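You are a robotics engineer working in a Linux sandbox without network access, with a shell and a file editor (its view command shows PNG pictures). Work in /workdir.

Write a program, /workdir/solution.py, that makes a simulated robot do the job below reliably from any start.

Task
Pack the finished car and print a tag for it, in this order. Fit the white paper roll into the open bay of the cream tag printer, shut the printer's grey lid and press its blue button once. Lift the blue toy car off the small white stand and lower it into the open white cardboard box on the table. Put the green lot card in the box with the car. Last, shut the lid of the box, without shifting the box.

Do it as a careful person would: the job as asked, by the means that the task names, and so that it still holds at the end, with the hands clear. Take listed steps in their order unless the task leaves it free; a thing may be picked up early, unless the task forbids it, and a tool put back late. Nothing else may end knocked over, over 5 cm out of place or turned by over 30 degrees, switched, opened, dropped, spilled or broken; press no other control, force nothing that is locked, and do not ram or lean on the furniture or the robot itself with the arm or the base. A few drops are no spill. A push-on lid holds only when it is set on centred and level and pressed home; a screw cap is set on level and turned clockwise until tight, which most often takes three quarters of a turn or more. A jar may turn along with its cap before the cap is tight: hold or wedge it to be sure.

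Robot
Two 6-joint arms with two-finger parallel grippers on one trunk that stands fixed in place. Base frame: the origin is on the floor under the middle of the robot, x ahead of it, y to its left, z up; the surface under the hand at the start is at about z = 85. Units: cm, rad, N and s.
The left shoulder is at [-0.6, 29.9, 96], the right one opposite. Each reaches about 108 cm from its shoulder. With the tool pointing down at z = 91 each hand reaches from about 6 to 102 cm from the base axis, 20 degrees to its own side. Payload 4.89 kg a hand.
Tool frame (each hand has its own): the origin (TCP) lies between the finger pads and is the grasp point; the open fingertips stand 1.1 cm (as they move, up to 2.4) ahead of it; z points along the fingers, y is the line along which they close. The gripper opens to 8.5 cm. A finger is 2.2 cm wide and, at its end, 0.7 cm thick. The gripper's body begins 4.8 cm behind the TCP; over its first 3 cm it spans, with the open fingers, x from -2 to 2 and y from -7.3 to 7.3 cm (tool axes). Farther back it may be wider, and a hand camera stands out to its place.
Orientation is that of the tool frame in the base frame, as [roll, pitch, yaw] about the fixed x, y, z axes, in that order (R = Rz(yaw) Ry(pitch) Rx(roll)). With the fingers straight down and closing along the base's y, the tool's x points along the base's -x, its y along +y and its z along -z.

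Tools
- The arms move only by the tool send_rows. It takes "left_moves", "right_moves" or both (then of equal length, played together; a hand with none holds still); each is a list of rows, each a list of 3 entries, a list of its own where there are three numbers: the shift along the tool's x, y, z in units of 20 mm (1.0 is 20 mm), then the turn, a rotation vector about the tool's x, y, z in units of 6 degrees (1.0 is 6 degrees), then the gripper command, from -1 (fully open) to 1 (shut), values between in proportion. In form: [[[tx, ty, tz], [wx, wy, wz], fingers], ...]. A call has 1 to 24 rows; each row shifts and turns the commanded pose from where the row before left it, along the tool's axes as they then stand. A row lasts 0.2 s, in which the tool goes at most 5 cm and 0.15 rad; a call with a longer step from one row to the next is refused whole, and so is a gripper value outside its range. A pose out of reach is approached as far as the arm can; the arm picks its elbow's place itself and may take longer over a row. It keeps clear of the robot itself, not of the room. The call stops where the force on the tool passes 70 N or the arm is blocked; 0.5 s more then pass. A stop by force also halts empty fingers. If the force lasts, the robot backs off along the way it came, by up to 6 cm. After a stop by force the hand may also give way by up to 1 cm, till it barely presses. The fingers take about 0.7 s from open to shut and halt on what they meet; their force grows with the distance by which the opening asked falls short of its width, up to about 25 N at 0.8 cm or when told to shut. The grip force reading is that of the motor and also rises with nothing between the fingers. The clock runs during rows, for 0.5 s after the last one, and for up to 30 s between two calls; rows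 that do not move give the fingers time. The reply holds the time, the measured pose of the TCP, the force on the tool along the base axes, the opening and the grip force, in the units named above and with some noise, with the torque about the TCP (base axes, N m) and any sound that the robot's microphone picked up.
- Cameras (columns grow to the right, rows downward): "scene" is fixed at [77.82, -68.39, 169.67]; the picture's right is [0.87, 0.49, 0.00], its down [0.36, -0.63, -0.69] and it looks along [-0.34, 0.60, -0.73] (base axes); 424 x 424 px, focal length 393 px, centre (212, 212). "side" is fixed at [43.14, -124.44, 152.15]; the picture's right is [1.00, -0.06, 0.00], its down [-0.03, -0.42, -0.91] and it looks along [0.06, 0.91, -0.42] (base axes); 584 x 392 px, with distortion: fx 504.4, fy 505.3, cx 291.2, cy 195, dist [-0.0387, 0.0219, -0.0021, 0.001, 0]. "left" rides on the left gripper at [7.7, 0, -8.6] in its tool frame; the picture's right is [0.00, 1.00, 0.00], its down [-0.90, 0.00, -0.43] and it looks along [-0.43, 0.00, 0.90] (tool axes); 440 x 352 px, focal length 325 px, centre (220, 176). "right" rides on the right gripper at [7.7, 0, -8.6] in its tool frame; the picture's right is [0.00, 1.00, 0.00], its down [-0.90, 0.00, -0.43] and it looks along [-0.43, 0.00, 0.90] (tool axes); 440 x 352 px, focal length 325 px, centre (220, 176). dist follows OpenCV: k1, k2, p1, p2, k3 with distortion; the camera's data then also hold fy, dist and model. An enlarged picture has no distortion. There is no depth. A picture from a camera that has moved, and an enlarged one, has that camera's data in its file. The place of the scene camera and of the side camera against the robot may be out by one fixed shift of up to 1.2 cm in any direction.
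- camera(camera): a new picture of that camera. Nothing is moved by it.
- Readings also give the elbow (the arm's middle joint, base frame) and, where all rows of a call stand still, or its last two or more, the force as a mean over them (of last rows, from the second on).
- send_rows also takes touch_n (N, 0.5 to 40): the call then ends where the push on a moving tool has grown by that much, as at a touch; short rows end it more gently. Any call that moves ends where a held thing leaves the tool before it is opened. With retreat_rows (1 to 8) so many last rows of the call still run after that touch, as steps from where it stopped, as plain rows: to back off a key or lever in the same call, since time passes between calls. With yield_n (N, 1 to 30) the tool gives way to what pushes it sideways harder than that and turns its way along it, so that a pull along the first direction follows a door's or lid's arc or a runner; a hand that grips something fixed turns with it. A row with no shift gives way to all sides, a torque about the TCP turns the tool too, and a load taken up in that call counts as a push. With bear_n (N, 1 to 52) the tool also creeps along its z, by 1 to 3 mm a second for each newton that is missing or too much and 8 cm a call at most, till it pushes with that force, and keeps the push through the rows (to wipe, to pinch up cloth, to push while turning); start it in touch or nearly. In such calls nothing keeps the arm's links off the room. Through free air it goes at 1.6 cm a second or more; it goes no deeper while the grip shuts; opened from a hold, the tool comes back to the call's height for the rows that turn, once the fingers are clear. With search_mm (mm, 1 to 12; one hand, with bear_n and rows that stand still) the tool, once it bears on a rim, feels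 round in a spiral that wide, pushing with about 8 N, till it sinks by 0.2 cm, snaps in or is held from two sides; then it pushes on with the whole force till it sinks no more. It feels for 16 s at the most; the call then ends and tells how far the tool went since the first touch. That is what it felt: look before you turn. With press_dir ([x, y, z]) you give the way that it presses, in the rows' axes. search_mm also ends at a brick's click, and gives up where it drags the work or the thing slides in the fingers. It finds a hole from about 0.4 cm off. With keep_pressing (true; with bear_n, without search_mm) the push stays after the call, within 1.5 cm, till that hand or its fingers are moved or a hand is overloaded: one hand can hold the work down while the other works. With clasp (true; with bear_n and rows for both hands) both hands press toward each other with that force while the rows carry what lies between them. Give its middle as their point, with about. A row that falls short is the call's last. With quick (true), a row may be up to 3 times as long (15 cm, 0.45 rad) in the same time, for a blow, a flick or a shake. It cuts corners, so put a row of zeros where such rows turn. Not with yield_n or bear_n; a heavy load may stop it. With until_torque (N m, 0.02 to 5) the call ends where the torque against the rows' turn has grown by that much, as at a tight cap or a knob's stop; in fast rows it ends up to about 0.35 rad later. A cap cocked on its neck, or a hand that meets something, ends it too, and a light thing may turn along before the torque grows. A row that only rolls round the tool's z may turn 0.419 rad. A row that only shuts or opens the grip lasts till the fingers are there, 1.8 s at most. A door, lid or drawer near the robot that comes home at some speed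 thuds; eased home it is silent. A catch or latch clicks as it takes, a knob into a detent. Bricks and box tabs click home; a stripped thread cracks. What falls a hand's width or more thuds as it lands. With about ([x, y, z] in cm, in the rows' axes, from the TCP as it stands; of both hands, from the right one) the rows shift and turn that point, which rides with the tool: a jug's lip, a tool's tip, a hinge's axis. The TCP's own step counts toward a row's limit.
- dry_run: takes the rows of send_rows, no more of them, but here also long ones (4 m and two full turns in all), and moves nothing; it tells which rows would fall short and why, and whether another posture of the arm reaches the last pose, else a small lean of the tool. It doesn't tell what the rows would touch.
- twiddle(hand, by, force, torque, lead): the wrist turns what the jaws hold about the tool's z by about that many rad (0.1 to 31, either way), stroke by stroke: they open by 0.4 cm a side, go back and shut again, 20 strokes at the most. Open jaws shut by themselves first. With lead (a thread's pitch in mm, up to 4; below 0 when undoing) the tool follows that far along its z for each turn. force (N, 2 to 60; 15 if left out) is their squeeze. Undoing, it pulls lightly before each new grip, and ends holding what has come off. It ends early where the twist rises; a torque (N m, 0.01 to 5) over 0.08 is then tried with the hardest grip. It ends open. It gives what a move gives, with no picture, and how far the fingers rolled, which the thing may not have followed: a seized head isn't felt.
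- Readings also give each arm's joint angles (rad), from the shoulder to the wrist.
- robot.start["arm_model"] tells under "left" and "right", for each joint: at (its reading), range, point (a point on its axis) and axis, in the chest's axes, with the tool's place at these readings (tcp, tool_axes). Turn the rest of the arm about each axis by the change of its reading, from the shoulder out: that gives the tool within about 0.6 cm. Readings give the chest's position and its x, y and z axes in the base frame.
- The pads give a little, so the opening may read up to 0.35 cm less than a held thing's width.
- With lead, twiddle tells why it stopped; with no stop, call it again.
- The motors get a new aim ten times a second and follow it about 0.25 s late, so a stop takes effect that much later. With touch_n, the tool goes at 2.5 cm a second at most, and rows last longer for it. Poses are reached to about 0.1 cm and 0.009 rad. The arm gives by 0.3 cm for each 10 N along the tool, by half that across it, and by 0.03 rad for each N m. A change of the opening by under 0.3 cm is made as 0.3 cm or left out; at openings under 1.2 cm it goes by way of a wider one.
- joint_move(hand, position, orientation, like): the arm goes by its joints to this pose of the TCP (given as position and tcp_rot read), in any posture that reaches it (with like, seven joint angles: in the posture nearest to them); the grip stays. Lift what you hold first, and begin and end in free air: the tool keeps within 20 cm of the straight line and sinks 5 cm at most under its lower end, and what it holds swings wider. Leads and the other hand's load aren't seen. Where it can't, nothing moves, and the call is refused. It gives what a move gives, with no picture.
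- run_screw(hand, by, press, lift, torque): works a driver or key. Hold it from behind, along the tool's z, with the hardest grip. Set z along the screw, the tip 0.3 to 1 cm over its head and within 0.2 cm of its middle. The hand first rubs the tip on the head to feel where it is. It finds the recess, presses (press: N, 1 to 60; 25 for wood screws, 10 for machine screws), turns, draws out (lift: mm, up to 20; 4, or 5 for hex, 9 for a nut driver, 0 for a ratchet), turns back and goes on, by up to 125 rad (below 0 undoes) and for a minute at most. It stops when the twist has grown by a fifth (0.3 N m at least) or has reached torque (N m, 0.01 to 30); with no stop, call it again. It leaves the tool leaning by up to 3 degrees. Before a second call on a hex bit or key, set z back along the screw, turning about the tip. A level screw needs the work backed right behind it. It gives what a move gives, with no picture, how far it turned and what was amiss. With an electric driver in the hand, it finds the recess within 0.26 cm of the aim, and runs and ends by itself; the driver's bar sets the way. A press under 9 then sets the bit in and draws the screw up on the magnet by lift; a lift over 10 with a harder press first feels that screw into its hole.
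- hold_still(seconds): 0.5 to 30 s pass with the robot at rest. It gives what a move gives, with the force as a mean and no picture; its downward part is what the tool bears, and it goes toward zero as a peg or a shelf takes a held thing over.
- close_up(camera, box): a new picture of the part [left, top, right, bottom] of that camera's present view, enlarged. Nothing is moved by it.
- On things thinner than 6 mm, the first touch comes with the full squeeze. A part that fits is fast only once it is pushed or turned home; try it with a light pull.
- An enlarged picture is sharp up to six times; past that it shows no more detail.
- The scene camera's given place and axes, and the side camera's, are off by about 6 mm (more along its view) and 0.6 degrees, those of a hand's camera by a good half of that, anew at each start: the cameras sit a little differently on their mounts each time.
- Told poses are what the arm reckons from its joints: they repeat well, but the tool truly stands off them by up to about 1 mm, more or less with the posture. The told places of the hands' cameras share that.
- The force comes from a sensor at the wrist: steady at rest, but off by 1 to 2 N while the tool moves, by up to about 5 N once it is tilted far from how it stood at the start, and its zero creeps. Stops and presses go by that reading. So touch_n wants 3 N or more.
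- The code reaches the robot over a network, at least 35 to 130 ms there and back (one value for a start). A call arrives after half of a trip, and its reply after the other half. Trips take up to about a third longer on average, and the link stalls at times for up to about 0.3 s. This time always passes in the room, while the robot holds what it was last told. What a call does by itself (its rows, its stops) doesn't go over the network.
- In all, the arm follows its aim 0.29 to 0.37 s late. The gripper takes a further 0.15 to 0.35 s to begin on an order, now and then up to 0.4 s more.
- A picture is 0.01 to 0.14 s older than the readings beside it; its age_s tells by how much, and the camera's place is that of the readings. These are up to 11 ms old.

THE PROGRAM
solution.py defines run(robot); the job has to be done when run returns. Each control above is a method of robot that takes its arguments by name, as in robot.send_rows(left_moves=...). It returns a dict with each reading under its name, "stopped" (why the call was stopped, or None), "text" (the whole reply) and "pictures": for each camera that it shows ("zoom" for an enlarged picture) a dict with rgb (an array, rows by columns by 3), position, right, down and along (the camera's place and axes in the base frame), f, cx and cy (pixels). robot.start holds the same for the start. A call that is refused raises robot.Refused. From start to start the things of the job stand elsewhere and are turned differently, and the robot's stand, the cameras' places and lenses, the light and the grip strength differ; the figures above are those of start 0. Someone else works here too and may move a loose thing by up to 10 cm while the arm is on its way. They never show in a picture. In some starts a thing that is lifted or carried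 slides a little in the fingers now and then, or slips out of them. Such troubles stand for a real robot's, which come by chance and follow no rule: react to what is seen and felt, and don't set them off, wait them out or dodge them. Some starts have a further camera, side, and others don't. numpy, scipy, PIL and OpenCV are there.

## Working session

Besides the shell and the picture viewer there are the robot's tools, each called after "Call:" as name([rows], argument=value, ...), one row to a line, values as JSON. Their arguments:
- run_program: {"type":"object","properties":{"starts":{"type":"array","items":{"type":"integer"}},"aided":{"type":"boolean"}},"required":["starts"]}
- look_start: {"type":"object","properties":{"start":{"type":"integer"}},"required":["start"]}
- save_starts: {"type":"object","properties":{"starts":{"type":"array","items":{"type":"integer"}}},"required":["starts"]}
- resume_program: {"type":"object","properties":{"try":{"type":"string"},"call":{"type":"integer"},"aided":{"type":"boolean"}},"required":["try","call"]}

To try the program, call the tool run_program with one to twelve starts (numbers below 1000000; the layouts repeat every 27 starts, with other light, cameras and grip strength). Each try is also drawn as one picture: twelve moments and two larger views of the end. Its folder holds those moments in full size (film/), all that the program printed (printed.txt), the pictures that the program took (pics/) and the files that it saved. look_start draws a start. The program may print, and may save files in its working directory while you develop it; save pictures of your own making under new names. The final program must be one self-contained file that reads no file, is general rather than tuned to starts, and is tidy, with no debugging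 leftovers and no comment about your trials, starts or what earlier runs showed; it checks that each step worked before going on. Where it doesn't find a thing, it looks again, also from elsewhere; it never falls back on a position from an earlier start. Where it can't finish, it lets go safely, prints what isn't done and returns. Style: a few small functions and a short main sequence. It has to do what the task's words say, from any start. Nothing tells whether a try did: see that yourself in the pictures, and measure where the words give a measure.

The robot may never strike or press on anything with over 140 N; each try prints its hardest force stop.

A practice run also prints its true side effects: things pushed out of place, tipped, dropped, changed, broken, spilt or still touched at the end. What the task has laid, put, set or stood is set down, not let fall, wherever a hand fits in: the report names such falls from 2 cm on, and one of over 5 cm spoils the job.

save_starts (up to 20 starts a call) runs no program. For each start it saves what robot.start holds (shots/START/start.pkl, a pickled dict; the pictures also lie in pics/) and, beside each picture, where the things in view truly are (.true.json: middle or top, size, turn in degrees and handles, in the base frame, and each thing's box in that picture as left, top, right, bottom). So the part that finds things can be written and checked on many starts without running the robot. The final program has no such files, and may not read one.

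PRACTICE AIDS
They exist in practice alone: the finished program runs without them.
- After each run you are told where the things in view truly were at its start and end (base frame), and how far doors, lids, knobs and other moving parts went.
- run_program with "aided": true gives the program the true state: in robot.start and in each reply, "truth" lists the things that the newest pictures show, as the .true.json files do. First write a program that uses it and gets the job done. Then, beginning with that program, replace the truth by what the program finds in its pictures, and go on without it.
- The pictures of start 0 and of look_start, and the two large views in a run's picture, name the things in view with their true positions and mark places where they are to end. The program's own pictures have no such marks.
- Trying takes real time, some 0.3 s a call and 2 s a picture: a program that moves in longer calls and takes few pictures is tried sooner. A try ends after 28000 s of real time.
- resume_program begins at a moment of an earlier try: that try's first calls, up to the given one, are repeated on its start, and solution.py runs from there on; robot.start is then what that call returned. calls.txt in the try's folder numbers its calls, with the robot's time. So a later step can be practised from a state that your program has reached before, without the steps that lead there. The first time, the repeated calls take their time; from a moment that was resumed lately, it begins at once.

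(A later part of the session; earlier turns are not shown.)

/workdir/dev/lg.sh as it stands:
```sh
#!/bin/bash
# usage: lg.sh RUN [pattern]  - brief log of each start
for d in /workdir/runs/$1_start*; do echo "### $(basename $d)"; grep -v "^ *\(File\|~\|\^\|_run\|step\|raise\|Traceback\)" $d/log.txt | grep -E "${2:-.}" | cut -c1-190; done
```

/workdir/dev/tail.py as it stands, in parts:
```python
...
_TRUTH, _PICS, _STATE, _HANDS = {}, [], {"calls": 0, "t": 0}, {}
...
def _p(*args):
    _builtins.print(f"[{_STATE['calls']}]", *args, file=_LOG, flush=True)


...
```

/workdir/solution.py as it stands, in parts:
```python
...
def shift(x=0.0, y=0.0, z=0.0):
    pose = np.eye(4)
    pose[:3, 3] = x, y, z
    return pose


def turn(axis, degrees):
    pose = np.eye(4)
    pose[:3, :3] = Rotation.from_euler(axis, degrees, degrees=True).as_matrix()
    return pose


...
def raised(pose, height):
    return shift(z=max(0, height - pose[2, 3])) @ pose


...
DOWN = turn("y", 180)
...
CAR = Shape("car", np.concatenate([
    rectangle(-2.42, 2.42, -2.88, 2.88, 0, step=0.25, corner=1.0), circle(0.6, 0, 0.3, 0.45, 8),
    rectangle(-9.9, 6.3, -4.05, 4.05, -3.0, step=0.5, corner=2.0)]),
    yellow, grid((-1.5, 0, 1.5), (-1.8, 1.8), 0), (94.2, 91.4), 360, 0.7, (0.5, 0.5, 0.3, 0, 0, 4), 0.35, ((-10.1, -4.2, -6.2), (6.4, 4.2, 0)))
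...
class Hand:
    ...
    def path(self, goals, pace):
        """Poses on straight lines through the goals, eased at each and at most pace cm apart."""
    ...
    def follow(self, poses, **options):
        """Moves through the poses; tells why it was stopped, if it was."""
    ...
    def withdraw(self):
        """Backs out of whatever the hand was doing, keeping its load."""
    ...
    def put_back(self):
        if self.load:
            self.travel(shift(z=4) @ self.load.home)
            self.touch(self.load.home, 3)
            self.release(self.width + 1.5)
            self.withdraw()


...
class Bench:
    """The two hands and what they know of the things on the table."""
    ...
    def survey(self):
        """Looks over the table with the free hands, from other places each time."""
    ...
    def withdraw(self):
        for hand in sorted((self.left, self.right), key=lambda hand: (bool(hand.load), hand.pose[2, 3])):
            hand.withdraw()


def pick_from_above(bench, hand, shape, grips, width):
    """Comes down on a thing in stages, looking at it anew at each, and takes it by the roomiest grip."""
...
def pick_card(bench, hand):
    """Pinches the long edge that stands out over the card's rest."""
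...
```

Call:
run_program(starts=[6,7,8,15,16,17], aided=true)

```text
start 6: the program ran to its end; ended at 93 s after 71 calls; force stops 0; side effects: tag roll is still touched; picture: runs/018_start6/film.png
truly, at the start (base frame, cm): tag roll middle [50.1, -13.1, 88.0], turned 118.0 degrees; printer lid middle [94.1, -20.5, 98.4], turned to 80.0 degrees (shut 0.0, open 105.0); print button middle [82.5, -23.9, 93.5], slid to -0.0 (shut 0.0, open 0.3); toy car middle [63.7, 39.2, 91.5], turned -35.0 degrees; toy box middle [43.6, 7.7, 89.3], turned 110.0 degrees; lot card middle [44.0, -32.0, 91.7], turned -90.0 degrees; box lid middle [37.4, 5.4, 99.8], turned to 100.0 degrees (shut 0.0, open 150.0); direction switch middle [66.6, -6.5, 103.9], slid to -0.5 (shut -0.5, open 0.5); tape measure middle [44.0, -32.0, 88.3], turned -90.0 degrees
truly, at the end (base frame, cm): tag roll middle [50.2, -13.2, 114.7], turned 119.0 degrees; printer lid middle [94.1, -20.5, 98.4], turned to 80.0 degrees (shut 0.0, open 105.0); print button middle [82.5, -23.9, 93.5], slid to -0.0 (shut 0.0, open 0.3); toy car middle [63.7, 39.2, 91.5], turned -35.0 degrees; toy box middle [43.6, 7.7, 89.3], turned 110.0 degrees; lot card middle [44.0, -32.0, 91.7], turned -90.0 degrees; box lid middle [37.4, 5.4, 99.8], turned to 100.0 degrees (shut 0.0, open 150.0); cordless screwdriver middle [68.5, -6.5, 97.5], turned -90.0 degrees; spare wheel middle [60.8, -16.5, 86.0], turned -82.0 degrees; spare screw middle [58.0, -5.6, 85.8], turned -130.0 degrees; parts tray middle [58.2, -5.0, 86.2], turned -92.0 degrees; spare screw middle [58.0, -3.8, 85.9], turned -55.0 degrees; spare wheel middle [60.7, -20.3, 86.0], turned -47.0 degrees; spare screw middle [57.0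, -2.6, 85.8], turned 10.0 degrees; spare screw middle [59.4, -3.8, 85.8], turned 15.0 degrees; parts tray middle [62.5, -19.5, 86.8], turned -88.0 degrees
truly, parts that move: printer lid turns from 0 (shut) to 105 (open) degrees: 80 at the start, 80 to 80 on the way, 80 at the end; print button slides from 0 (shut) to 3 (open) mm: -0 at the start, -0 to -0 on the way, -0 at the end; box lid turns from 0 (shut) to 150 (open) degrees: 100 at the start, 100 to 100 on the way, 100 at the end; direction switch slides from -5 (shut) to 5 (open) mm: -5 at the start, -5 to -5 on the way, -5 at the end; bench scale tare button slides from 0 (shut) to 2 (open) mm: -0 at the start, -0 to -0 on the way, -0 at the end; stop button slides from 0 (shut) to 3 (open) mm: -0 at the start, -0 to -0 on the way, -0 at the end; start button slides from 0 (shut) to 3 (open) mm: -0 at the start, -0 to -0 on the way, -0 at the end; front left wheel turns from 0 (shut) to 360 (open) degrees: 0 at the start, 0 to 0 on the way, 0 at the end

start 7: the program ran to its end; ended at 104 s after 72 calls; force stops 0; side effects: tag roll is still touched; picture: runs/018_start7/film.png
truly, at the start (base frame, cm): tag roll middle [40.2, -6.4, 88.0], turned -14.0 degrees; printer lid middle [89.1, -25.5, 98.4], turned to 80.0 degrees (shut 0.0, open 105.0); print button middle [77.5, -28.9, 93.5], slid to -0.0 (shut 0.0, open 0.3); toy car middle [58.7, 34.2, 91.5], turned -35.0 degrees; toy box middle [44.4, 10.7, 89.3], turned 92.0 degrees; lot card middle [39.0, -37.0, 91.7], turned -90.0 degrees; box lid middle [37.8, 10.5, 99.8], turned to 100.0 degrees (shut 0.0, open 150.0); direction switch middle [61.6, -11.5, 103.9], slid to -0.5 (shut -0.5, open 0.5); bonnet screw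 middle [56.8, 31.5, 92.3], turned -35.0 degrees; car roof middle [59.7, 35.6, 94.1], turned -35.0 degrees; cordless screwdriver middle [63.5, -11.5, 97.5], turned -90.0 degrees; roof screw middle [60.1, 36.2, 94.2], turned -35.0 degrees; front right wheel middle [52.9, 32.3, 89.7], turned to 0.0 degrees (shut 0.0, open 360.0); tape measure middle [39.0, -37.0, 88.3], turned -90.0 degrees; spare wheel middle [55.7, -25.3, 86.0], turned -47.0 degrees; parts tray middle [57.5, -24.5, 86.8], turned -88.0 degrees
truly, at the end (base frame, cm): tag roll middle [40.2, -6.4, 114.9], turned -14.0 degrees; printer lid middle [89.1, -25.5, 98.4], turned to 80.0 degrees (shut 0.0, open 105.0); print button middle [77.5, -28.9, 93.5], slid to -0.0 (shut 0.0, open 0.3); toy car middle [58.7, 34.2, 91.5], turned -35.0 degrees; toy box middle [44.4, 10.7, 89.3], turned 92.0 degrees; lot card middle [39.0, -37.0, 91.7], turned -90.0 degrees; box lid middle [37.8, 10.5, 99.8], turned to 100.0 degrees (shut 0.0, open 150.0); cordless screwdriver middle [63.5, -11.5, 97.5], turned -90.0 degrees; spare screw middle [52.0, -7.6, 85.8], turned 10.0 degrees; parts tray middle [53.2, -10.0, 86.2], turned -92.0 degrees; stop button middle [61.9, 0.5, 88.7], slid to -0.0 (shut 0.0, open 0.3); spare wheel middle [55.8, -21.5, 86.0], turned -82.0 degrees; start button middle [61.9, 6.5, 88.7], slid to -0.0 (shut 0.0, open 0.3); tape measure middle [39.0, -37.0, 88.3], turned -90.0 degrees; bench scale tare button middle [54.9, -54.0, 86.9], slid to -0.0 (shut 0.0, open 0.2); spare wheel middle [55.7, -25.3, 86.0], turned -47.0 degrees
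truly, parts that move: printer lid turns from 0 (shut) to 105 (open) degrees: 80 at the start, 80 to 80 on the way, 80 at the end; print button slides from 0 (shut) to 3 (open) mm: -0 at the start, -0 to -0 on the way, -0 at the end; box lid turns from 0 (shut) to 150 (open) degrees: 100 at the start, 100 to 100 on the way, 100 at the end; direction switch slides from -5 (shut) to 5 (open) mm: -5 at the start, -5 to -5 on the way, -5 at the end; front right wheel turns from 0 (shut) to 360 (open) degrees: 0 at the start, 0 to 0 on the way, 0 at the end; start button slides from 0 (shut) to 3 (open) mm: -0 at the start, -0 to -0 on the way, -0 at the end; rear left wheel turns from 0 (shut) to 360 (open) degrees: 0 at the start, 0 to 0 on the way, 0 at the end; rear right wheel turns from 0 (shut) to 360 (open) degrees: 0 at the start, 0 to 0 on the way, 0 at the end

start 8: the program ran to its end; ended at 28 s after 18 calls; force stops 0; side effects: none; picture: runs/018_start8/film.png
truly, at the start (base frame, cm): tag roll middle [38.3, -10.6, 88.0], turned -14.0 degrees; printer lid middle [89.1, -25.5, 98.4], turned to 80.0 degrees (shut 0.0, open 105.0); print button middle [77.5, -28.9, 93.5], slid to -0.0 (shut 0.0, open 0.3); toy car middle [58.7, 34.2, 91.5], turned -35.0 degrees; toy box middle [34.4, 14.5, 89.3], turned -89.0 degrees; lot card middle [38.9, -37.0, 91.7], turned -90.0 degrees; box lid middle [41.0, 14.6, 99.8], turned to 100.0 degrees (shut 0.0, open 150.0); direction switch middle [61.5, -11.5, 103.9], slid to -0.5 (shut -0.5, open 0.5); cordless screwdriver middle [63.5, -11.5, 97.5], turned -90.0 degrees; bonnet screw middle [56.8, 31.5, 92.3], turned -35.0 degrees; car roof middle [59.7, 35.6, 94.1], turned -35.0 degrees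; front right wheel middle [52.9, 32.3, 89.7], turned to 0.0 degrees (shut 0.0, open 360.0); roof screw middle [60.1, 36.2, 94.2], turned -35.0 degrees; front left wheel middle [58.9, 28.1, 89.7], turned to 0.0 degrees (shut 0.0, open 360.0); tape measure middle [39.0, -37.0, 88.3], turned -90.0 degrees; car roof middle [56.0, 16.4, 85.3], turned -80.0 degrees
truly, at the end (base frame, cm): tag roll middle [34.7, -17.9, 88.0], turned -8.0 degrees; printer lid middle [89.1, -25.5, 98.4], turned to 80.0 degrees (shut 0.0, open 105.0); toy car middle [58.7, 34.2, 91.5], turned -35.0 degrees; toy box middle [34.4, 14.5, 89.3], turned -89.0 degrees; lot card middle [38.9, -37.0, 91.7], turned -90.0 degrees; box lid middle [41.0, 14.6, 99.8], turned to 100.0 degrees (shut 0.0, open 150.0); tape measure middle [39.0, -37.0, 88.3], turned -90.0 degrees; parts tray middle [53.2, -10.0, 86.2], turned -92.0 degrees; spare wheel middle [55.8, -21.5, 86.0], turned -82.0 degrees; cordless screwdriver middle [63.5, -11.5, 97.5], turned -90.0 degrees; spare wheel middle [55.7, -25.3, 86.0], turned -47.0 degrees; parts tray middle [57.5, -24.5, 86.8], turned -88.0 degrees; spare wheel middle [59.3, -23.1, 86.0], turned -58.0 degrees; spare wheel middle [59.1, -27.2, 86.0], turned -71.0 degrees; bench scale tare button middle [54.9, -54.0, 86.9], slid to -0.0 (shut 0.0, open 0.2); stop button middle [61.9, 0.5, 88.7], slid to -0.0 (shut 0.0, open 0.3)
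truly, parts that move: printer lid turns from 0 (shut) to 105 (open) degrees: 80 at the start, 80 to 80 on the way, 80 at the end; print button slides from 0 (shut) to 3 (open) mm: -0 at the start, -0 to -0 on the way, -0 at the end; box lid turns from 0 (shut) to 150 (open) degrees: 100 at the start, 100 to 100 on the way, 100 at the end; direction switch slides from -5 (shut) to 5 (open) mm: -5 at the start, -5 to -5 on the way, -5 at the end; front right wheel turns from 0 (shut) to 360 (open) degrees: 0 at the start, 0 to 0 on the way, 0 at the end; front left wheel turns from 0 (shut) to 360 (open) degrees: 0 at the start, 0 to 0 on the way, 0 at the end; bench scale tare button slides from 0 (shut) to 2 (open) mm: -0 at the start, -0 to -0 on the way, -0 at the end; stop button slides from 0 (shut) to 3 (open) mm: -0 at the start, -0 to -0 on the way, -0 at the end
EXC 18 <run_path>.Mishap: the roll slipped out of the fingers

start 15: the program ran to its end; ended at 19 s after 12 calls; force stops 0; side effects: none; picture: runs/018_start15/film.png
truly, at the start (base frame, cm): tag roll middle [47.4, -8.5, 88.0], turned 156.0 degrees; printer lid middle [94.1, -20.5, 98.4], turned to 80.0 degrees (shut 0.0, open 105.0); print button middle [82.5, -23.9, 93.5], slid to -0.0 (shut 0.0, open 0.3); toy car middle [63.7, 39.2, 91.5], turned -35.0 degrees; toy box middle [46.4, 22.1, 89.3], turned -89.0 degrees; lot card middle [43.9, -32.0, 91.7], turned -90.0 degrees; box lid middle [53.0, 22.2, 99.8], turned to 100.0 degrees (shut 0.0, open 150.0); direction switch middle [66.5, -6.5, 103.9], slid to -0.5 (shut -0.5, open 0.5); cordless screwdriver middle [68.5, -6.5, 97.5], turned -90.0 degrees; tape measure middle [44.0, -32.0, 88.3], turned -90.0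 degrees; car roof middle [61.0, 21.4, 85.3], turned -80.0 degrees; start button middle [66.9, 11.5, 88.7], slid to -0.0 (shut 0.0, open 0.3); spare wheel middle [60.8, -16.5, 86.0], turned -82.0 degrees; spare screw middle [58.0, -5.6, 85.8], turned -130.0 degrees; parts tray middle [58.2, -5.0, 86.2], turned -92.0 degrees; spare wheel middle [60.7, -20.3, 86.0], turned -47.0 degrees
truly, at the end (base frame, cm): tag roll middle [47.2, -8.0, 88.0], turned 156.0 degrees; printer lid middle [94.1, -20.5, 98.4], turned to 80.0 degrees (shut 0.0, open 105.0); print button middle [82.5, -23.9, 93.5], slid to -0.0 (shut 0.0, open 0.3); toy car middle [63.7, 39.2, 91.5], turned -35.0 degrees; toy box middle [46.4, 22.1, 89.3], turned -89.0 degrees; lot card middle [43.9, -32.0, 91.7], turned -90.0 degrees; box lid middle [53.0, 22.2, 99.8], turned to 100.0 degrees (shut 0.0, open 150.0); spare screw middle [58.0, -5.6, 85.8], turned -130.0 degrees; spare screw middle [57.0, -2.6, 85.8], turned 10.0 degrees; parts tray middle [58.2, -5.0, 86.2], turned -92.0 degrees; spare screw middle [58.0, -3.8, 85.9], turned -55.0 degrees; spare screw middle [58.9, -2.5, 85.8], turned -70.0 degrees; spare screw middle [59.4, -3.8, 85.8], turned 15.0 degrees; direction switch middle [66.5, -6.5, 103.9], slid to -0.5 (shut -0.5, open 0.5); spare wheel middle [60.8, -16.5, 86.0], turned -82.0 degrees; cordless screwdriver middle [68.5, -6.5, 97.5], turned -90.0 degrees
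truly, parts that move: printer lid turns from 0 (shut) to 105 (open) degrees: 80 at the start, 80 to 80 on the way, 80 at the end; print button slides from 0 (shut) to 3 (open) mm: -0 at the start, -0 to -0 on the way, -0 at the end; box lid turns from 0 (shut) to 150 (open) degrees: 100 at the start, 100 to 100 on the way, 100 at the end; direction switch slides from -5 (shut) to 5 (open) mm: -5 at the start, -5 to -5 on the way, -5 at the end; start button slides from 0 (shut) to 3 (open) mm: -0 at the start, -0 to -0 on the way, -0 at the end; front right wheel turns from 0 (shut) to 360 (open) degrees: 0 at the start, 0 to 0 on the way, 0 at the end; stop button slides from 0 (shut) to 3 (open) mm: -0 at the start, -0 to -0 on the way, -0 at the end
EXC 12 <run_path>.Mishap: the roll slipped out of the fingers

start 16: the program ran to its end; ended at 93 s after 72 calls; force stops 0; side effects: tag roll is still touched; picture: runs/018_start16/film.png
truly, at the start (base frame, cm): tag roll middle [45.6, -26.8, 88.0], turned 129.0 degrees; printer lid middle [89.1, -25.5, 98.4], turned to 80.0 degrees (shut 0.0, open 105.0); print button middle [77.5, -28.9, 93.5], slid to -0.0 (shut 0.0, open 0.3); toy car middle [58.7, 34.2, 91.5], turned -35.0 degrees; toy box middle [38.9, 12.9, 89.3], turned -117.0 degrees; lot card middle [38.9, -37.0, 91.7], turned -90.0 degrees; box lid middle [44.8, 9.9, 99.8], turned to 100.0 degrees (shut 0.0, open 150.0); direction switch middle [61.5, -11.5, 103.9], slid to -0.5 (shut -0.5, open 0.5); tape measure middle [39.0, -37.0, 88.3], turned -90.0 degrees; cordless screwdriver middle [63.5, -11.5, 97.5], turned -90.0 degrees; start button middle [61.9, 6.5, 88.7], slid to -0.0 (shut 0.0, open 0.3); car roof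 middle [56.0, 16.4, 85.3], turned -80.0 degrees; front right wheel middle [52.9, 32.3, 89.7], turned to 0.0 degrees (shut 0.0, open 360.0)
truly, at the end (base frame, cm): tag roll middle [45.7, -26.9, 114.7], turned 125.0 degrees; printer lid middle [89.1, -25.5, 98.4], turned to 80.0 degrees (shut 0.0, open 105.0); print button middle [77.5, -28.9, 93.5], slid to -0.0 (shut 0.0, open 0.3); toy car middle [58.7, 34.2, 91.5], turned -35.0 degrees; toy box middle [38.9, 12.9, 89.3], turned -117.0 degrees; lot card middle [38.9, -37.0, 91.7], turned -90.0 degrees; box lid middle [44.8, 9.9, 99.8], turned to 100.0 degrees (shut 0.0, open 150.0); cordless screwdriver middle [63.5, -11.5, 97.5], turned -90.0 degrees; tape measure middle [39.0, -37.0, 88.3], turned -90.0 degrees; spare wheel middle [55.7, -25.3, 86.0], turned -47.0 degrees; spare wheel middle [55.8, -21.5, 86.0], turned -82.0 degrees; parts tray middle [57.5, -24.5, 86.8], turned -88.0 degrees; spare wheel middle [59.1, -27.2, 86.0], turned -71.0 degrees; spare wheel middle [59.3, -23.1, 86.0], turned -58.0 degrees; parts tray middle [53.2, -10.0, 86.2], turned -92.0 degrees; bench scale tare button middle [54.9, -54.0, 86.9], slid to -0.0 (shut 0.0, open 0.2)
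truly, parts that move: printer lid turns from 0 (shut) to 105 (open) degrees: 80 at the start, 80 to 80 on the way, 80 at the end; print button slides from 0 (shut) to 3 (open) mm: -0 at the start, -0 to -0 on the way, -0 at the end; box lid turns from 0 (shut) to 150 (open) degrees: 100 at the start, 100 to 100 on the way, 100 at the end; direction switch slides from -5 (shut) to 5 (open) mm: -5 at the start, -5 to -5 on the way, -5 at the end; start button slides from 0 (shut) to 3 (open) mm: -0 at the start, -0 to -0 on the way, -0 at the end; front right wheel turns from 0 (shut) to 360 (open) degrees: 0 at the start, 0 to 0 on the way, 0 at the end; bench scale tare button slides from 0 (shut) to 2 (open) mm: -0 at the start, -0 to -0 on the way, -0 at the end; top drawer slides from 0 (shut) to 380 (open) mm: 0 at the start, 0 to 0 on the way, 0 at the end

start 17: the program ran to its end; ended at 93 s after 73 calls; force stops 0; side effects: tag roll is still touched; picture: runs/018_start17/film.png
truly, at the start (base frame, cm): tag roll middle [48.0, -8.7, 88.0], turned 62.0 degrees; printer lid middle [94.1, -25.5, 98.4], turned to 80.0 degrees (shut 0.0, open 105.0); print button middle [82.5, -28.9, 93.5], slid to -0.0 (shut 0.0, open 0.3); toy car middle [63.7, 34.2, 91.5], turned -35.0 degrees; toy box middle [43.7, 9.8, 89.3], turned -6.0 degrees; lot card middle [44.0, -37.0, 91.7], turned -90.0 degrees; box lid middle [44.3, 16.4, 99.8], turned to 100.0 degrees (shut 0.0, open 150.0); tape measure middle [44.0, -37.0, 88.3], turned -90.0 degrees; cordless screwdriver middle [68.5, -11.5, 97.5], turned -90.0 degrees; spare wheel middle [60.7, -25.3, 86.0], turned -47.0 degrees; parts tray middle [62.5, -24.5, 86.8], turned -88.0 degrees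; spare wheel middle [60.8, -21.5, 86.0], turned -82.0 degrees; start button middle [66.9, 6.5, 88.7], slid to -0.0 (shut 0.0, open 0.3); bonnet screw middle [61.8, 31.5, 92.3], turned -35.0 degrees; car roof middle [61.0, 16.5, 85.3], turned -80.0 degrees; spare wheel middle [64.1, -27.2, 86.0], turned -71.0 degrees
truly, at the end (base frame, cm): tag roll middle [47.9, -8.8, 113.4], turned 60.0 degrees; printer lid middle [94.1, -25.5, 98.4], turned to 80.0 degrees (shut 0.0, open 105.0); print button middle [82.5, -28.9, 93.5], slid to -0.0 (shut 0.0, open 0.3); toy car middle [63.7, 34.2, 91.5], turned -35.0 degrees; toy box middle [43.7, 9.8, 89.3], turned -6.0 degrees; lot card middle [44.0, -37.0, 91.7], turned -90.0 degrees; box lid middle [44.3, 16.4, 99.8], turned to 100.0 degrees (shut 0.0, open 150.0); cordless screwdriver middle [68.5, -11.5, 97.5], turned -90.0 degrees; spare screw middle [57.0, -7.6, 85.8], turned 10.0 degrees; spare screw middle [58.0, -8.8, 85.9], turned -55.0 degrees; parts tray middle [58.2, -10.0, 86.2], turned -92.0 degrees; spare screw middle [58.9, -7.5, 85.8], turned -70.0 degrees; stop button middle [66.9, 0.5, 88.7], slid to -0.0 (shut 0.0, open 0.3); spare wheel middle [60.8, -21.5, 86.0], turned -82.0 degrees; start button middle [66.9, 6.5, 88.7], slid to -0.0 (shut 0.0, open 0.3); spare wheel middle [60.7, -25.3, 86.0], turned -47.0 degrees
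truly, parts that move: printer lid turns from 0 (shut) to 105 (open) degrees: 80 at the start, 80 to 80 on the way, 80 at the end; print button slides from 0 (shut) to 3 (open) mm: -0 at the start, -0 to -0 on the way, -0 at the end; box lid turns from 0 (shut) to 150 (open) degrees: 100 at the start, 100 to 100 on the way, 100 at the end; start button slides from 0 (shut) to 3 (open) mm: -0 at the start, -0 to -0 on the way, -0 at the end; stop button slides from 0 (shut) to 3 (open) mm: -0 at the start, -0 to -0 on the way, -0 at the end; front right wheel turns from 0 (shut) to 360 (open) degrees: 0 at the start, 0 to 0 on the way, 0 at the end; front left wheel turns from 0 (shut) to 360 (open) degrees: 0 at the start, 0 to 0 on the way, 0 at the end; bench scale tare button slides from 0 (shut) to 2 (open) mm: -0 at the start, -0 to -0 on the way, -0 at the end
```

```bash
cd /workdir && dev/lg.sh 018 "SEAT|TRUTH|lifted|rested|carried|stopped|Mishap"
```

```text
### 018_start15
[11] t=17.3 SEAT tag roll left [0.12 0.01 1.24] z 91.1 tilt 0 w 5.72 
[12] t=18.7 SEAT tag roll left [-0.21  0.35 11.81] z 88.0 tilt 0 w 4.65 SLID
[12] t=18.7 send_rows stopped=stopped in row 3 (left hand): the held thing left the tool [] w=4.65,8.53
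<run_path>.Mishap: the roll slipped out of the fingers
### 018_start16
[11] t=17.1 SEAT tag roll left [ 0.06 -0.01  1.27] z 91.1 tilt 0 w 5.75 
[15] lifted 22.2
[23] rested 32.4
[34] carried 45.8
[42] rested 55.9
[54] carried 70.2
[62] rested 80.4
[72] carried 93.0
### 018_start17
[11] t=15.9 SEAT tag roll left [ 0.14 -0.01  1.26] z 91.1 tilt 0 w 5.65 
[15] lifted 20.7
[23] rested 30.6
[34] carried 44.7
[42] rested 54.6
[54] carried 69.5
[62] rested 79.4
[69] t=87.7 SEAT tag roll left [ 0.23 -0.03  1.6 ] z 114.4 tilt 1 w 5.61 SLID
[70] t=88.9 SEAT tag roll left [0.17 0.02 2.16] z 113.9 tilt 1 w 5.61 SLID
[71] t=90.1 SEAT tag roll left [ 0.23 -0.02  2.53] z 113.5 tilt 1 w 5.61 SLID
[73] carried 92.6
### 018_start6
[11] t=17.3 SEAT tag roll left [ 0.12 -0.04  1.34] z 91.1 tilt 0 w 5.64 
[15] lifted 22.2
[23] rested 32.4
[33] carried 45.3
[41] rested 55.4
[52] carried 69.0
[60] rested 79.1
[71] carried 92.6
### 018_start7
[11] t=19.3 SEAT tag roll left [-0.07 -0.01  1.22] z 91.1 tilt 0 w 5.65 
[15] lifted 24.7
[23] rested 36.0
[34] carried 51.1
[42] rested 62.3
[53] carried 77.5
[61] rested 88.8
[72] carried 103.8
### 018_start8
[7] t=10.1 TRUTH tag roll [34.7, -17.8, 88.0] by 8.0 yaw -14.0 tilt 0 now None
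[16] t=24.6 SEAT tag roll left [ 0.11 -0.03  0.9 ] z 91.2 tilt 0 w 5.8 
[18] t=27.9 SEAT tag roll left [ 0.17 -0.04 20.09] z 88.0 tilt 0 w 4.72 SLID
[18] t=27.9 send_rows stopped=stopped in row 3 (left hand): the held thing left the tool ['heard: thud'] w=4.72,8.53
<run_path>.Mishap: the roll slipped out of the fingers
```

```bash
cd /workdir && cat > dev/exp_carry2.py <<'E'


def _run(robot):
    bench = Bench(robot); _HANDS.update(left=bench.left, right=bench.right)
    left, right = bench.left, bench.right
    bench.survey()
    def slow(hand, goal):
        P = hand.path([goal], 3.0)
        for k in range(0, len(P), 4): hand.follow(P[k:k + 4])
    for hand, act in (left, lambda: pick_from_above(bench, left, CAR, [shift(-0.6, 0, 0.5) @ turn("z", yaw) @ DOWN for yaw in (0, 180)], 5.65)), (right, lambda: pick_card(bench, right)):
        try:
            for k in range(4):
                act(); base = raised(hand.pose, 116)
                slow(hand, base); _p("lifted", _STATE["t"])
                slow(hand, shift(y=-15 * hand.sign) @ base); slow(hand, base); _p("carried", _STATE["t"])
                hand.put_back()
        except Mishap as m:
            _p("Mishap", m); hand.withdraw(); bench.survey()
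E
cat src/*.py dev/tail.py dev/exp_carry2.py > solution.py
```

```text
(no output)
```

Call:
run_program(starts=[7,8,15,17], aided=true)

```text
start 7: the program ran to its end; ended at 396 s after 193 calls; force stops 0; side effects: car was dropped, not set down; card was dropped, not set down; toy car was let fall 8 cm into its place; lot card was let fall 7 cm into its place; picture: runs/019_start7/film.png
truly, at the start (base frame, cm): tag roll middle [40.2, -6.4, 88.0], turned -14.0 degrees; printer lid middle [89.1, -25.5, 98.4], turned to 80.0 degrees (shut 0.0, open 105.0); print button middle [77.5, -28.9, 93.5], slid to -0.0 (shut 0.0, open 0.3); toy car middle [58.7, 34.2, 91.5], turned -35.0 degrees; toy box middle [44.4, 10.7, 89.3], turned 92.0 degrees; lot card middle [39.0, -37.0, 91.7], turned -90.0 degrees; box lid middle [37.8, 10.5, 99.8], turned to 100.0 degrees (shut 0.0, open 150.0); direction switch middle [61.6, -11.5, 103.9], slid to -0.5 (shut -0.5, open 0.5); bonnet screw middle [56.8, 31.5, 92.3], turned -35.0 degrees; car roof middle [59.7, 35.6, 94.1], turned -35.0 degrees; cordless screwdriver middle [63.5, -11.5, 97.5], turned -90.0 degrees; roof screw middle [60.1, 36.2, 94.2], turned -35.0 degrees; front right wheel middle [52.9, 32.3, 89.7], turned to 0.0 degrees (shut 0.0, open 360.0); tape measure middle [39.0, -37.0, 88.3], turned -90.0 degrees; spare wheel middle [55.7, -25.3, 86.0], turned -47.0 degrees; parts tray middle [57.5, -24.5, 86.8], turned -88.0 degrees
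truly, at the end (base frame, cm): tag roll middle [40.2, -6.4, 88.0], turned -14.0 degrees; printer lid middle [89.1, -25.5, 98.4], turned to 80.0 degrees (shut 0.0, open 105.0); print button middle [77.5, -28.9, 93.5], slid to -0.0 (shut 0.0, open 0.3); toy car middle [60.3, 32.4, 92.0], turned -35.0 degrees; toy box middle [44.4, 10.7, 89.3], turned 92.0 degrees; lot card middle [33.2, -34.9, 85.0], turned -95.0 degrees; box lid middle [37.8, 10.5, 99.8], turned to 100.0 degrees (shut 0.0, open 150.0); tape measure middle [38.7, -37.0, 88.3], turned -89.0 degrees; bench scale tare button middle [54.9, -54.0, 86.9], slid to -0.0 (shut 0.0, open 0.2); roof screw middle [61.9, 34.2, 94.7], turned -35.0 degrees; car roof middle [61.5, 33.7, 94.6], turned -35.0 degrees; rear right wheel middle [60.1, 38.7, 90.5], turned to -40.9 degrees (shut 0.0, open 360.0); front right wheel middle [54.3, 30.6, 90.5], turned to 100.4 degrees (shut 0.0, open 360.0); bonnet screw middle [58.4, 29.7, 92.8], turned -35.0 degrees; bench scale middle [63.5, -48.5, 85.9], turned -90.0 degrees; rear left wheel middle [66.1, 34.5, 89.9], turned to -3.5 degrees (shut 0.0, open 360.0)
truly, parts that move: printer lid turns from 0 (shut) to 105 (open) degrees: 80 at the start, 80 to 80 on the way, 80 at the end; print button slides from 0 (shut) to 3 (open) mm: -0 at the start, -0 to -0 on the way, -0 at the end; box lid turns from 0 (shut) to 150 (open) degrees: 100 at the start, 100 to 100 on the way, 100 at the end; direction switch slides from -5 (shut) to 5 (open) mm: -5 at the start, -5 to -5 on the way, -5 at the end; front right wheel turns from 0 (shut) to 360 (open) degrees: 0 at the start, -0.1 to 100.4 on the way, 100.4 at the end; rear right wheel turns from 0 (shut) to 360 (open)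 degrees: 0 at the start, -40.9 to 0 on the way, -40.9 at the end; rear left wheel turns from 0 (shut) to 360 (open) degrees: 0 at the start, -3.5 to 0 on the way, -3.5 at the end; front left wheel turns from 0 (shut) to 360 (open) degrees: 0 at the start, -3.5 to 0 on the way, -3.5 at the end

start 8: the program ran to its end; ended at 321 s after 150 calls; force stops 0; side effects: none; picture: runs/019_start8/film.png
truly, at the start (base frame, cm): tag roll middle [38.3, -10.6, 88.0], turned -14.0 degrees; printer lid middle [89.1, -25.5, 98.4], turned to 80.0 degrees (shut 0.0, open 105.0); print button middle [77.5, -28.9, 93.5], slid to -0.0 (shut 0.0, open 0.3); toy car middle [58.7, 34.2, 91.5], turned -35.0 degrees; toy box middle [34.4, 14.5, 89.3], turned -89.0 degrees; lot card middle [38.9, -37.0, 91.7], turned -90.0 degrees; box lid middle [41.0, 14.6, 99.8], turned to 100.0 degrees (shut 0.0, open 150.0); direction switch middle [61.5, -11.5, 103.9], slid to -0.5 (shut -0.5, open 0.5); cordless screwdriver middle [63.5, -11.5, 97.5], turned -90.0 degrees; bonnet screw middle [56.8, 31.5, 92.3], turned -35.0 degrees; car roof middle [59.7, 35.6, 94.1], turned -35.0 degrees; front right wheel middle [52.9, 32.3, 89.7], turned to 0.0 degrees (shut 0.0, open 360.0); roof screw middle [60.1, 36.2, 94.2], turned -35.0 degrees; front left wheel middle [58.9, 28.1, 89.7], turned to 0.0 degrees (shut 0.0, open 360.0); tape measure middle [39.0, -37.0, 88.3], turned -90.0 degrees; car roof middle [56.0, 16.4, 85.3], turned -80.0 degrees
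truly, at the end (base frame, cm): tag roll middle [38.3, -10.6, 88.0], turned -14.0 degrees; printer lid middle [89.1, -25.5, 98.4], turned to 80.0 degrees (shut 0.0, open 105.0); toy car middle [58.7, 34.0, 91.5], turned -37.0 degrees; toy box middle [34.4, 14.5, 89.3], turned -89.0 degrees; lot card middle [38.0, -36.7, 91.7], turned -88.0 degrees; box lid middle [41.0, 14.6, 99.8], turned to 100.0 degrees (shut 0.0, open 150.0); car roof middle [59.7, 35.4, 94.1], turned -37.0 degrees; roof screw middle [60.1, 35.9, 94.2], turned -37.0 degrees; tape measure middle [38.9, -37.0, 88.3], turned -90.0 degrees; bench scale tare button middle [54.9, -54.0, 86.9], slid to -0.0 (shut 0.0, open 0.2); bench scale middle [63.5, -48.5, 85.9], turned -90.0 degrees; rear left wheel middle [64.7, 35.9, 89.7], turned to 0.1 degrees (shut 0.0, open 360.0); front left wheel middle [58.7, 27.9, 89.7], turned to 0.1 degrees (shut 0.0, open 360.0)
truly, parts that move: printer lid turns from 0 (shut) to 105 (open) degrees: 80 at the start, 80 to 80 on the way, 80 at the end; print button slides from 0 (shut) to 3 (open) mm: -0 at the start, -0 to -0 on the way, -0 at the end; box lid turns from 0 (shut) to 150 (open) degrees: 100 at the start, 100 to 100 on the way, 100 at the end; direction switch slides from -5 (shut) to 5 (open) mm: -5 at the start, -5 to -5 on the way, -5 at the end; front right wheel turns from 0 (shut) to 360 (open) degrees: 0 at the start, 0 to 0.1 on the way, 0.1 at the end; front left wheel turns from 0 (shut) to 360 (open) degrees: 0 at the start, 0 to 0.1 on the way, 0.1 at the end; rear left wheel turns from 0 (shut) to 360 (open) degrees: 0 at the start, 0 to 0.1 on the way, 0.1 at the end; bench scale tare button slides from 0 (shut) to 2 (open) mm: -0 at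 the start, -0 to -0 on the way, -0 at the end

start 15: the program ran to its end; ended at 337 s after 173 calls; force stops 0; side effects: card was dropped, not set down; lot card was let fall 6 cm into its place; picture: runs/019_start15/film.png
truly, at the start (base frame, cm): tag roll middle [47.4, -8.5, 88.0], turned 156.0 degrees; printer lid middle [94.1, -20.5, 98.4], turned to 80.0 degrees (shut 0.0, open 105.0); print button middle [82.5, -23.9, 93.5], slid to -0.0 (shut 0.0, open 0.3); toy car middle [63.7, 39.2, 91.5], turned -35.0 degrees; toy box middle [46.4, 22.1, 89.3], turned -89.0 degrees; lot card middle [43.9, -32.0, 91.7], turned -90.0 degrees; box lid middle [53.0, 22.2, 99.8], turned to 100.0 degrees (shut 0.0, open 150.0); direction switch middle [66.5, -6.5, 103.9], slid to -0.5 (shut -0.5, open 0.5); cordless screwdriver middle [68.5, -6.5, 97.5], turned -90.0 degrees; tape measure middle [44.0, -32.0, 88.3], turned -90.0 degrees; car roof middle [61.0, 21.4, 85.3], turned -80.0 degrees; start button middle [66.9, 11.5, 88.7], slid to -0.0 (shut 0.0, open 0.3); spare wheel middle [60.8, -16.5, 86.0], turned -82.0 degrees; spare screw middle [58.0, -5.6, 85.8], turned -130.0 degrees; parts tray middle [58.2, -5.0, 86.2], turned -92.0 degrees; spare wheel middle [60.7, -20.3, 86.0], turned -47.0 degrees
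truly, at the end (base frame, cm): tag roll middle [47.4, -8.5, 88.0], turned 156.0 degrees; printer lid middle [94.1, -20.5, 98.4], turned to 80.0 degrees (shut 0.0, open 105.0); print button middle [82.5, -23.9, 93.5], slid to -0.0 (shut 0.0, open 0.3); toy car middle [64.1, 39.3, 91.5], turned -36.0 degrees; toy box middle [46.4, 22.1, 89.3], turned -89.0 degrees; lot card middle [38.3, -31.1, 85.0], turned -91.0 degrees; box lid middle [53.0, 22.2, 99.8], turned to 100.0 degrees (shut 0.0, open 150.0); car roof middle [65.1, 40.7, 94.1], turned -36.0 degrees; roof screw middle [65.5, 41.2, 94.2], turned -36.0 degrees; front right wheel middle [58.2, 37.4, 89.7], turned to 2.1 degrees (shut 0.0, open 360.0); bonnet screw middle [62.1, 36.6, 92.3], turned -36.0 degrees; tape measure middle [43.8, -32.0, 88.3], turned -90.0 degrees; bench scale tare button middle [59.9, -49.0, 86.9], slid to -0.0 (shut 0.0, open 0.2); rear right wheel middle [64.0, 45.6, 89.7], turned to 2.1 degrees (shut 0.0, open 360.0)
truly, parts that move: printer lid turns from 0 (shut) to 105 (open) degrees: 80 at the start, 80 to 80 on the way, 80 at the end; print button slides from 0 (shut) to 3 (open) mm: -0 at the start, -0 to -0 on the way, -0 at the end; box lid turns from 0 (shut) to 150 (open) degrees: 100 at the start, 100 to 100 on the way, 100 at the end; direction switch slides from -5 (shut) to 5 (open) mm: -5 at the start, -5 to -5 on the way, -5 at the end; start button slides from 0 (shut) to 3 (open) mm: -0 at the start, -0 to -0 on the way, -0 at the end; front right wheel turns from 0 (shut) to 360 (open) degrees: 0 at the start, 0 to 2.1 on the way, 2.1 at the end; rear right wheel turns from 0 (shut) to 360 (open) degrees: 0 at the start, 0 to 2.1 on the way, 2.1 at the end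; front left wheel turns from 0 (shut) to 360 (open) degrees: 0 at the start, 0 to 2.1 on the way, 2.1 at the end

start 17: the program ran to its end; ended at 375 s after 192 calls; force stops 0; side effects: card was dropped, not set down; lot card was let fall 7 cm into its place; picture: runs/019_start17/film.png
truly, at the start (base frame, cm): tag roll middle [48.0, -8.7, 88.0], turned 62.0 degrees; printer lid middle [94.1, -25.5, 98.4], turned to 80.0 degrees (shut 0.0, open 105.0); print button middle [82.5, -28.9, 93.5], slid to -0.0 (shut 0.0, open 0.3); toy car middle [63.7, 34.2, 91.5], turned -35.0 degrees; toy box middle [43.7, 9.8, 89.3], turned -6.0 degrees; lot card middle [44.0, -37.0, 91.7], turned -90.0 degrees; box lid middle [44.3, 16.4, 99.8], turned to 100.0 degrees (shut 0.0, open 150.0); tape measure middle [44.0, -37.0, 88.3], turned -90.0 degrees; cordless screwdriver middle [68.5, -11.5, 97.5], turned -90.0 degrees; spare wheel middle [60.7, -25.3, 86.0], turned -47.0 degrees; parts tray middle [62.5, -24.5, 86.8], turned -88.0 degrees; spare wheel middle [60.8, -21.5, 86.0], turned -82.0 degrees; start button middle [66.9, 6.5, 88.7], slid to -0.0 (shut 0.0, open 0.3); bonnet screw middle [61.8, 31.5, 92.3], turned -35.0 degrees; car roof middle [61.0, 16.5, 85.3], turned -80.0 degrees; spare wheel middle [64.1, -27.2, 86.0], turned -71.0 degrees
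truly, at the end (base frame, cm): tag roll middle [48.0, -8.7, 88.0], turned 62.0 degrees; printer lid middle [94.1, -25.5, 98.4], turned to 80.0 degrees (shut 0.0, open 105.0); print button middle [82.5, -28.9, 93.5], slid to -0.0 (shut 0.0, open 0.3); toy car middle [64.0, 34.3, 91.5], turned -35.0 degrees; toy box middle [43.7, 9.8, 89.3], turned -6.0 degrees; lot card middle [38.2, -36.4, 85.0], turned -89.0 degrees; box lid middle [44.3, 16.4, 99.8], turned to 100.0 degrees (shut 0.0, open 150.0); tape measure middle [43.6, -36.9, 88.3], turned -89.0 degrees; car roof middle [65.0, 35.7, 94.1], turned -35.0 degrees; roof screw middle [65.4, 36.2, 94.2], turned -35.0 degrees; bench scale tare button middle [59.9, -54.0, 86.9], slid to -0.0 (shut 0.0, open 0.2); rear right wheel middle [64.0, 40.6, 89.7], turned to 0.0 degrees (shut 0.0, open 360.0); front right wheel middle [58.2, 32.4, 89.7], turned to 0.0 degrees (shut 0.0, open 360.0); bench scale middle [68.5, -48.5, 85.9], turned -90.0 degrees
truly, parts that move: printer lid turns from 0 (shut) to 105 (open) degrees: 80 at the start, 80 to 80 on the way, 80 at the end; print button slides from 0 (shut) to 3 (open) mm: -0 at the start, -0 to -0 on the way, -0 at the end; box lid turns from 0 (shut) to 150 (open) degrees: 100 at the start, 100 to 100 on the way, 100 at the end; start button slides from 0 (shut) to 3 (open) mm: -0 at the start, -0 to -0 on the way, -0 at the end; front left wheel turns from 0 (shut) to 360 (open) degrees: 0 at the start, 0 to 0.1 on the way, 0 at the end; rear right wheel turns from 0 (shut) to 360 (open) degrees: 0 at the start, 0 to 0.1 on the way, 0 at the end; front right wheel turns from 0 (shut) to 360 (open) degrees: 0 at the start, 0 to 0.1 on the way, 0 at the end; direction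 switch slides from -5 (shut) to 5 (open) mm: -5 at the start, -5 to -5 on the way, -5 at the end
```

```bash
cd /workdir && dev/lg.sh 019 "SEAT|TRUTH|stopped=s|Mishap" | grep -v TOUCH | cut -c1-130
```

```text
### 019_start15
[24] t=34.8 SEAT toy car left [1.25 0.01 3.46] z 97.7 tilt 0 w 5.65 
[45] t=73.5 SEAT toy car left [ 0.82 -0.44  9.72] z 91.5 tilt 0 w 4.55 
[45] t=73.5 send_rows stopped=stopped in row 4 (left hand): the held thing left the tool [] w=4.55,8.53
[45] Mishap the car slipped out of the fingers
[46] t=74.7 TRUTH toy car [64.1, 39.3, 91.5] by 0.4 yaw -36.0 tilt 0 now None
[75] t=133.3 TRUTH lot card [43.4, -31.8, 92.4] by 0.9 yaw -92.0 tilt 20 now None
[76] t=135.8 SEAT lot card right [ 0.24 -0.06  5.08] z 102.3 tilt 20 w 0.05 
[85] t=152.2 TRUTH lot card [43.4, -31.8, 91.9] by 0.5 yaw -92.0 tilt 16 now None
[86] t=153.3 TRUTH lot card [43.4, -31.8, 91.8] by 0.1 yaw -92.0 tilt 12 now None
[87] t=155.2 TRUTH lot card [43.5, -31.7, 91.7] by 0.2 yaw -91.0 tilt 7 now None
[102] t=191.5 TRUTH lot card [43.0, -31.6, 92.4] by 0.9 yaw -92.0 tilt 20 now None
[103] t=194.0 SEAT lot card right [ 0.05 -0.1   5.03] z 102.4 tilt 20 w 0.05 
[112] t=210.5 TRUTH lot card [42.8, -31.5, 91.7] by 0.7 yaw -92.0 tilt 16 now None
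[113] t=211.8 TRUTH lot card [42.8, -31.5, 91.7] by 0.0 yaw -92.0 tilt 12 now None
[114] t=213.9 TRUTH lot card [42.8, -31.5, 91.6] by 0.1 yaw -92.0 tilt 7 now None
[129] t=250.5 TRUTH lot card [42.2, -31.3, 92.2] by 0.9 yaw -93.0 tilt 21 now None
[130] t=253.0 SEAT lot card right [ 0.16 -0.04  5.25] z 102.1 tilt 21 w 0.05 
[139] t=269.4 TRUTH lot card [38.3, -31.1, 85.0] by 8.2 yaw -91.0 tilt 0 now None
[154] Mishap the card is no longer in sight
[155] t=304.5 TRUTH tape measure [43.7, -32.0, 88.4] by 0.3 yaw -90.0 tilt 1 now None
### 019_start17
[24] t=34.8 SEAT toy car left [ 1.18 -0.01  3.54] z 97.7 tilt 0 w 5.65 
[45] t=72.2 SEAT toy car left [1.24 0.01 3.6 ] z 97.7 tilt 0 w 5.65 
[54] t=88.2 TRUTH toy car [64.0, 34.1, 91.5] by 0.3 yaw -35.0 tilt 0 now None
[66] t=109.4 SEAT toy car left [1.04 0.14 9.8 ] z 91.5 tilt 0 w 0.0 
[66] t=109.4 send_rows stopped=stopped in row 4 (left hand): the held thing left the tool [] w=0.0,8.53
[66] Mishap the car slipped out of the fingers
[96] t=169.4 TRUTH lot card [43.6, -36.9, 92.2] by 0.6 yaw -91.0 tilt 21 now None
[97] t=171.9 SEAT lot card right [0.08 0.04 4.79] z 102.2 tilt 21 w 0.04 
[106] t=187.8 TRUTH lot card [43.6, -36.8, 91.9] by 0.3 yaw -91.0 tilt 14 now None
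[107] t=189.0 TRUTH lot card [43.6, -36.8, 91.8] by 0.1 yaw -91.0 tilt 11 now None
[108] t=190.9 TRUTH lot card [43.7, -36.8, 91.7] by 0.1 yaw -89.0 tilt 7 now None
[123] t=227.3 TRUTH lot card [43.3, -36.7, 92.3] by 0.7 yaw -89.0 tilt 20 now None
[124] t=229.7 SEAT lot card right [0.05 0.02 4.81] z 102.2 tilt 20 w 0.04 
[133] t=245.7 TRUTH lot card [43.3, -36.7, 91.9] by 0.4 yaw -89.0 tilt 15 now None
[134] t=246.9 TRUTH lot card [43.3, -36.7, 91.8] by 0.1 yaw -89.0 tilt 11 now None
[135] t=248.9 TRUTH lot card [43.3, -36.7, 91.7] by 0.1 yaw -88.0 tilt 7 now None
[150] t=285.1 TRUTH lot card [43.1, -36.6, 92.3] by 0.6 yaw -87.0 tilt 21 now None
[151] t=287.5 SEAT lot card right [0.07 0.09 4.62] z 102.2 tilt 21 w 0.04 
[160] t=303.5 TRUTH lot card [42.8, -36.5, 91.7] by 0.7 yaw -88.0 tilt 16 now None
[161] t=304.7 TRUTH lot card [42.8, -36.5, 91.7] by 0.0 yaw -88.0 tilt 12 now None
[162] t=306.5 TRUTH lot card [42.8, -36.5, 91.6] by 0.1 yaw -88.0 tilt 7 now None
[177] t=342.1 TRUTH lot card [42.2, -36.4, 92.1] by 0.8 yaw -88.0 tilt 20 now None
[177] t=342.1 TRUTH tape measure [43.6, -36.9, 88.3] by 0.4 yaw -89.0 tilt 1 now None
[178] t=344.6 SEAT lot card right [ 0.21 -0.02  4.99] z 102.1 tilt 20 w 0.04 
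[187] t=360.6 TRUTH lot card [38.2, -36.4, 85.0] by 8.1 yaw -89.0 tilt 0 now None
### 019_start7
[24] t=37.6 SEAT toy car left [ 0.92 -0.09  3.49] z 97.7 tilt 0 w 5.65 
[45] t=78.4 SEAT toy car left [ 1.01 -0.05  3.32] z 97.9 tilt 0 w 5.65 
[66] t=119.2 SEAT toy car left [ 0.85 -0.05  3.45] z 97.8 tilt 0 w 5.65 
[67] t=120.8 SEAT toy car left [ 1.43 -2.07 20.14] z 92.0 tilt 5 w 0.92 SLID
[67] t=120.8 send_rows stopped=stopped in row 4 (left hand): the held thing left the tool [] w=0.92,8.53
[67] Mishap the car slipped out of the fingers
[68] t=124.4 TRUTH toy car [60.3, 32.4, 92.0] by 2.5 yaw -35.0 tilt 5 now None
[94] t=179.1 TRUTH lot card [38.7, -36.8, 91.7] by 0.4 yaw -94.0 tilt 7 now None
[95] t=180.7 TRUTH lot card [38.2, -36.7, 92.3] by 0.8 yaw -94.0 tilt 20 now None
[96] t=183.3 SEAT lot card right [0.29 0.06 5.32] z 102.3 tilt 20 w 0.04 
[105] t=200.6 TRUTH lot card [38.2, -36.7, 91.8] by 0.5 yaw -94.0 tilt 15 now None
[106] t=202.0 TRUTH lot card [38.2, -36.7, 91.8] by 0.0 yaw -94.0 tilt 11 now None
[107] t=204.0 TRUTH lot card [38.3, -36.7, 91.7] by 0.1 yaw -94.0 tilt 7 now None
[122] t=242.5 TRUTH lot card [37.9, -36.6, 92.3] by 0.7 yaw -95.0 tilt 21 now None
[123] t=245.1 SEAT lot card right [0.08 0.02 4.92] z 102.4 tilt 21 w 0.04 
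[132] t=262.4 TRUTH lot card [37.9, -36.6, 91.8] by 0.5 yaw -95.0 tilt 16 now None
[133] t=263.8 TRUTH lot card [38.0, -36.6, 91.7] by 0.1 yaw -95.0 tilt 12 now None
[134] t=266.0 TRUTH lot card [38.0, -36.6, 91.6] by 0.1 yaw -95.0 tilt 7 now None
[149] t=304.2 TRUTH lot card [37.5, -36.4, 92.3] by 0.9 yaw -96.0 tilt 21 now None
[150] t=306.9 SEAT lot card right [0.08 0.01 4.94] z 102.3 tilt 21 w 0.04 
[159] t=324.0 TRUTH lot card [33.2, -34.9, 85.0] by 8.6 yaw -95.0 tilt 0 now None
[174] Mishap the card has moved
[175] t=361.6 TRUTH tape measure [38.7, -37.0, 88.4] by 0.3 yaw -89.0 tilt 2 now None
### 019_start8
[24] t=37.5 SEAT toy car left [ 1.38 -0.1   9.54] z 91.5 tilt 0 w 2.93 
[24] t=37.5 send_rows stopped=stopped in row 4 (left hand): the held thing left the tool [] w=2.93,8.53
[24] Mishap the car slipped out of the fingers
[54] t=100.8 TRUTH lot card [38.6, -36.9, 92.1] by 0.5 yaw -90.0 tilt 21 now None
[55] t=103.5 SEAT lot card right [-0.16 -0.01  4.72] z 102.1 tilt 21 w 0.04 
[64] t=121.2 TRUTH lot card [38.6, -37.0, 91.9] by 0.2 yaw -90.0 tilt 13 now None
[65] t=122.6 TRUTH lot card [38.6, -37.0, 91.8] by 0.1 yaw -90.0 tilt 9 now None
[81] t=162.5 TRUTH lot card [38.3, -36.9, 92.1] by 0.4 yaw -89.0 tilt 21 now None
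[82] t=165.2 SEAT lot card right [-0.1   0.05  4.64] z 102.1 tilt 21 w 0.04 
[91] t=182.8 TRUTH lot card [38.4, -36.9, 91.9] by 0.2 yaw -89.0 tilt 14 now None
[92] t=184.1 TRUTH lot card [38.4, -36.9, 91.8] by 0.1 yaw -89.0 tilt 9 now None
[108] t=224.4 TRUTH lot card [38.2, -36.8, 92.2] by 0.5 yaw -87.0 tilt 21 now None
[109] t=227.0 SEAT lot card right [-0.01  0.06  4.51] z 102.2 tilt 21 w 0.04 
[118] t=244.7 TRUTH lot card [38.3, -36.9, 91.9] by 0.3 yaw -88.0 tilt 15 now None
[119] t=246.1 TRUTH lot card [38.3, -36.9, 91.8] by 0.1 yaw -88.0 tilt 11 now None
[120] t=248.2 TRUTH lot card [38.3, -36.9, 91.7] by 0.1 yaw -88.0 tilt 7 now None
[135] t=285.9 TRUTH lot card [38.0, -36.8, 92.1] by 0.5 yaw -87.0 tilt 21 now None
[136] t=288.5 SEAT lot card right [-0.12 -0.03  4.58] z 102.1 tilt 21 w 0.04 
[145] t=306.0 TRUTH lot card [38.0, -36.8, 91.8] by 0.3 yaw -88.0 tilt 15 now None
[146] t=307.4 TRUTH lot card [38.0, -36.7, 91.7] by 0.1 yaw -87.0 tilt 11 now None
[147] t=309.5 TRUTH lot card [38.0, -36.7, 91.7] by 0.0 yaw -88.0 tilt 7 now None
```

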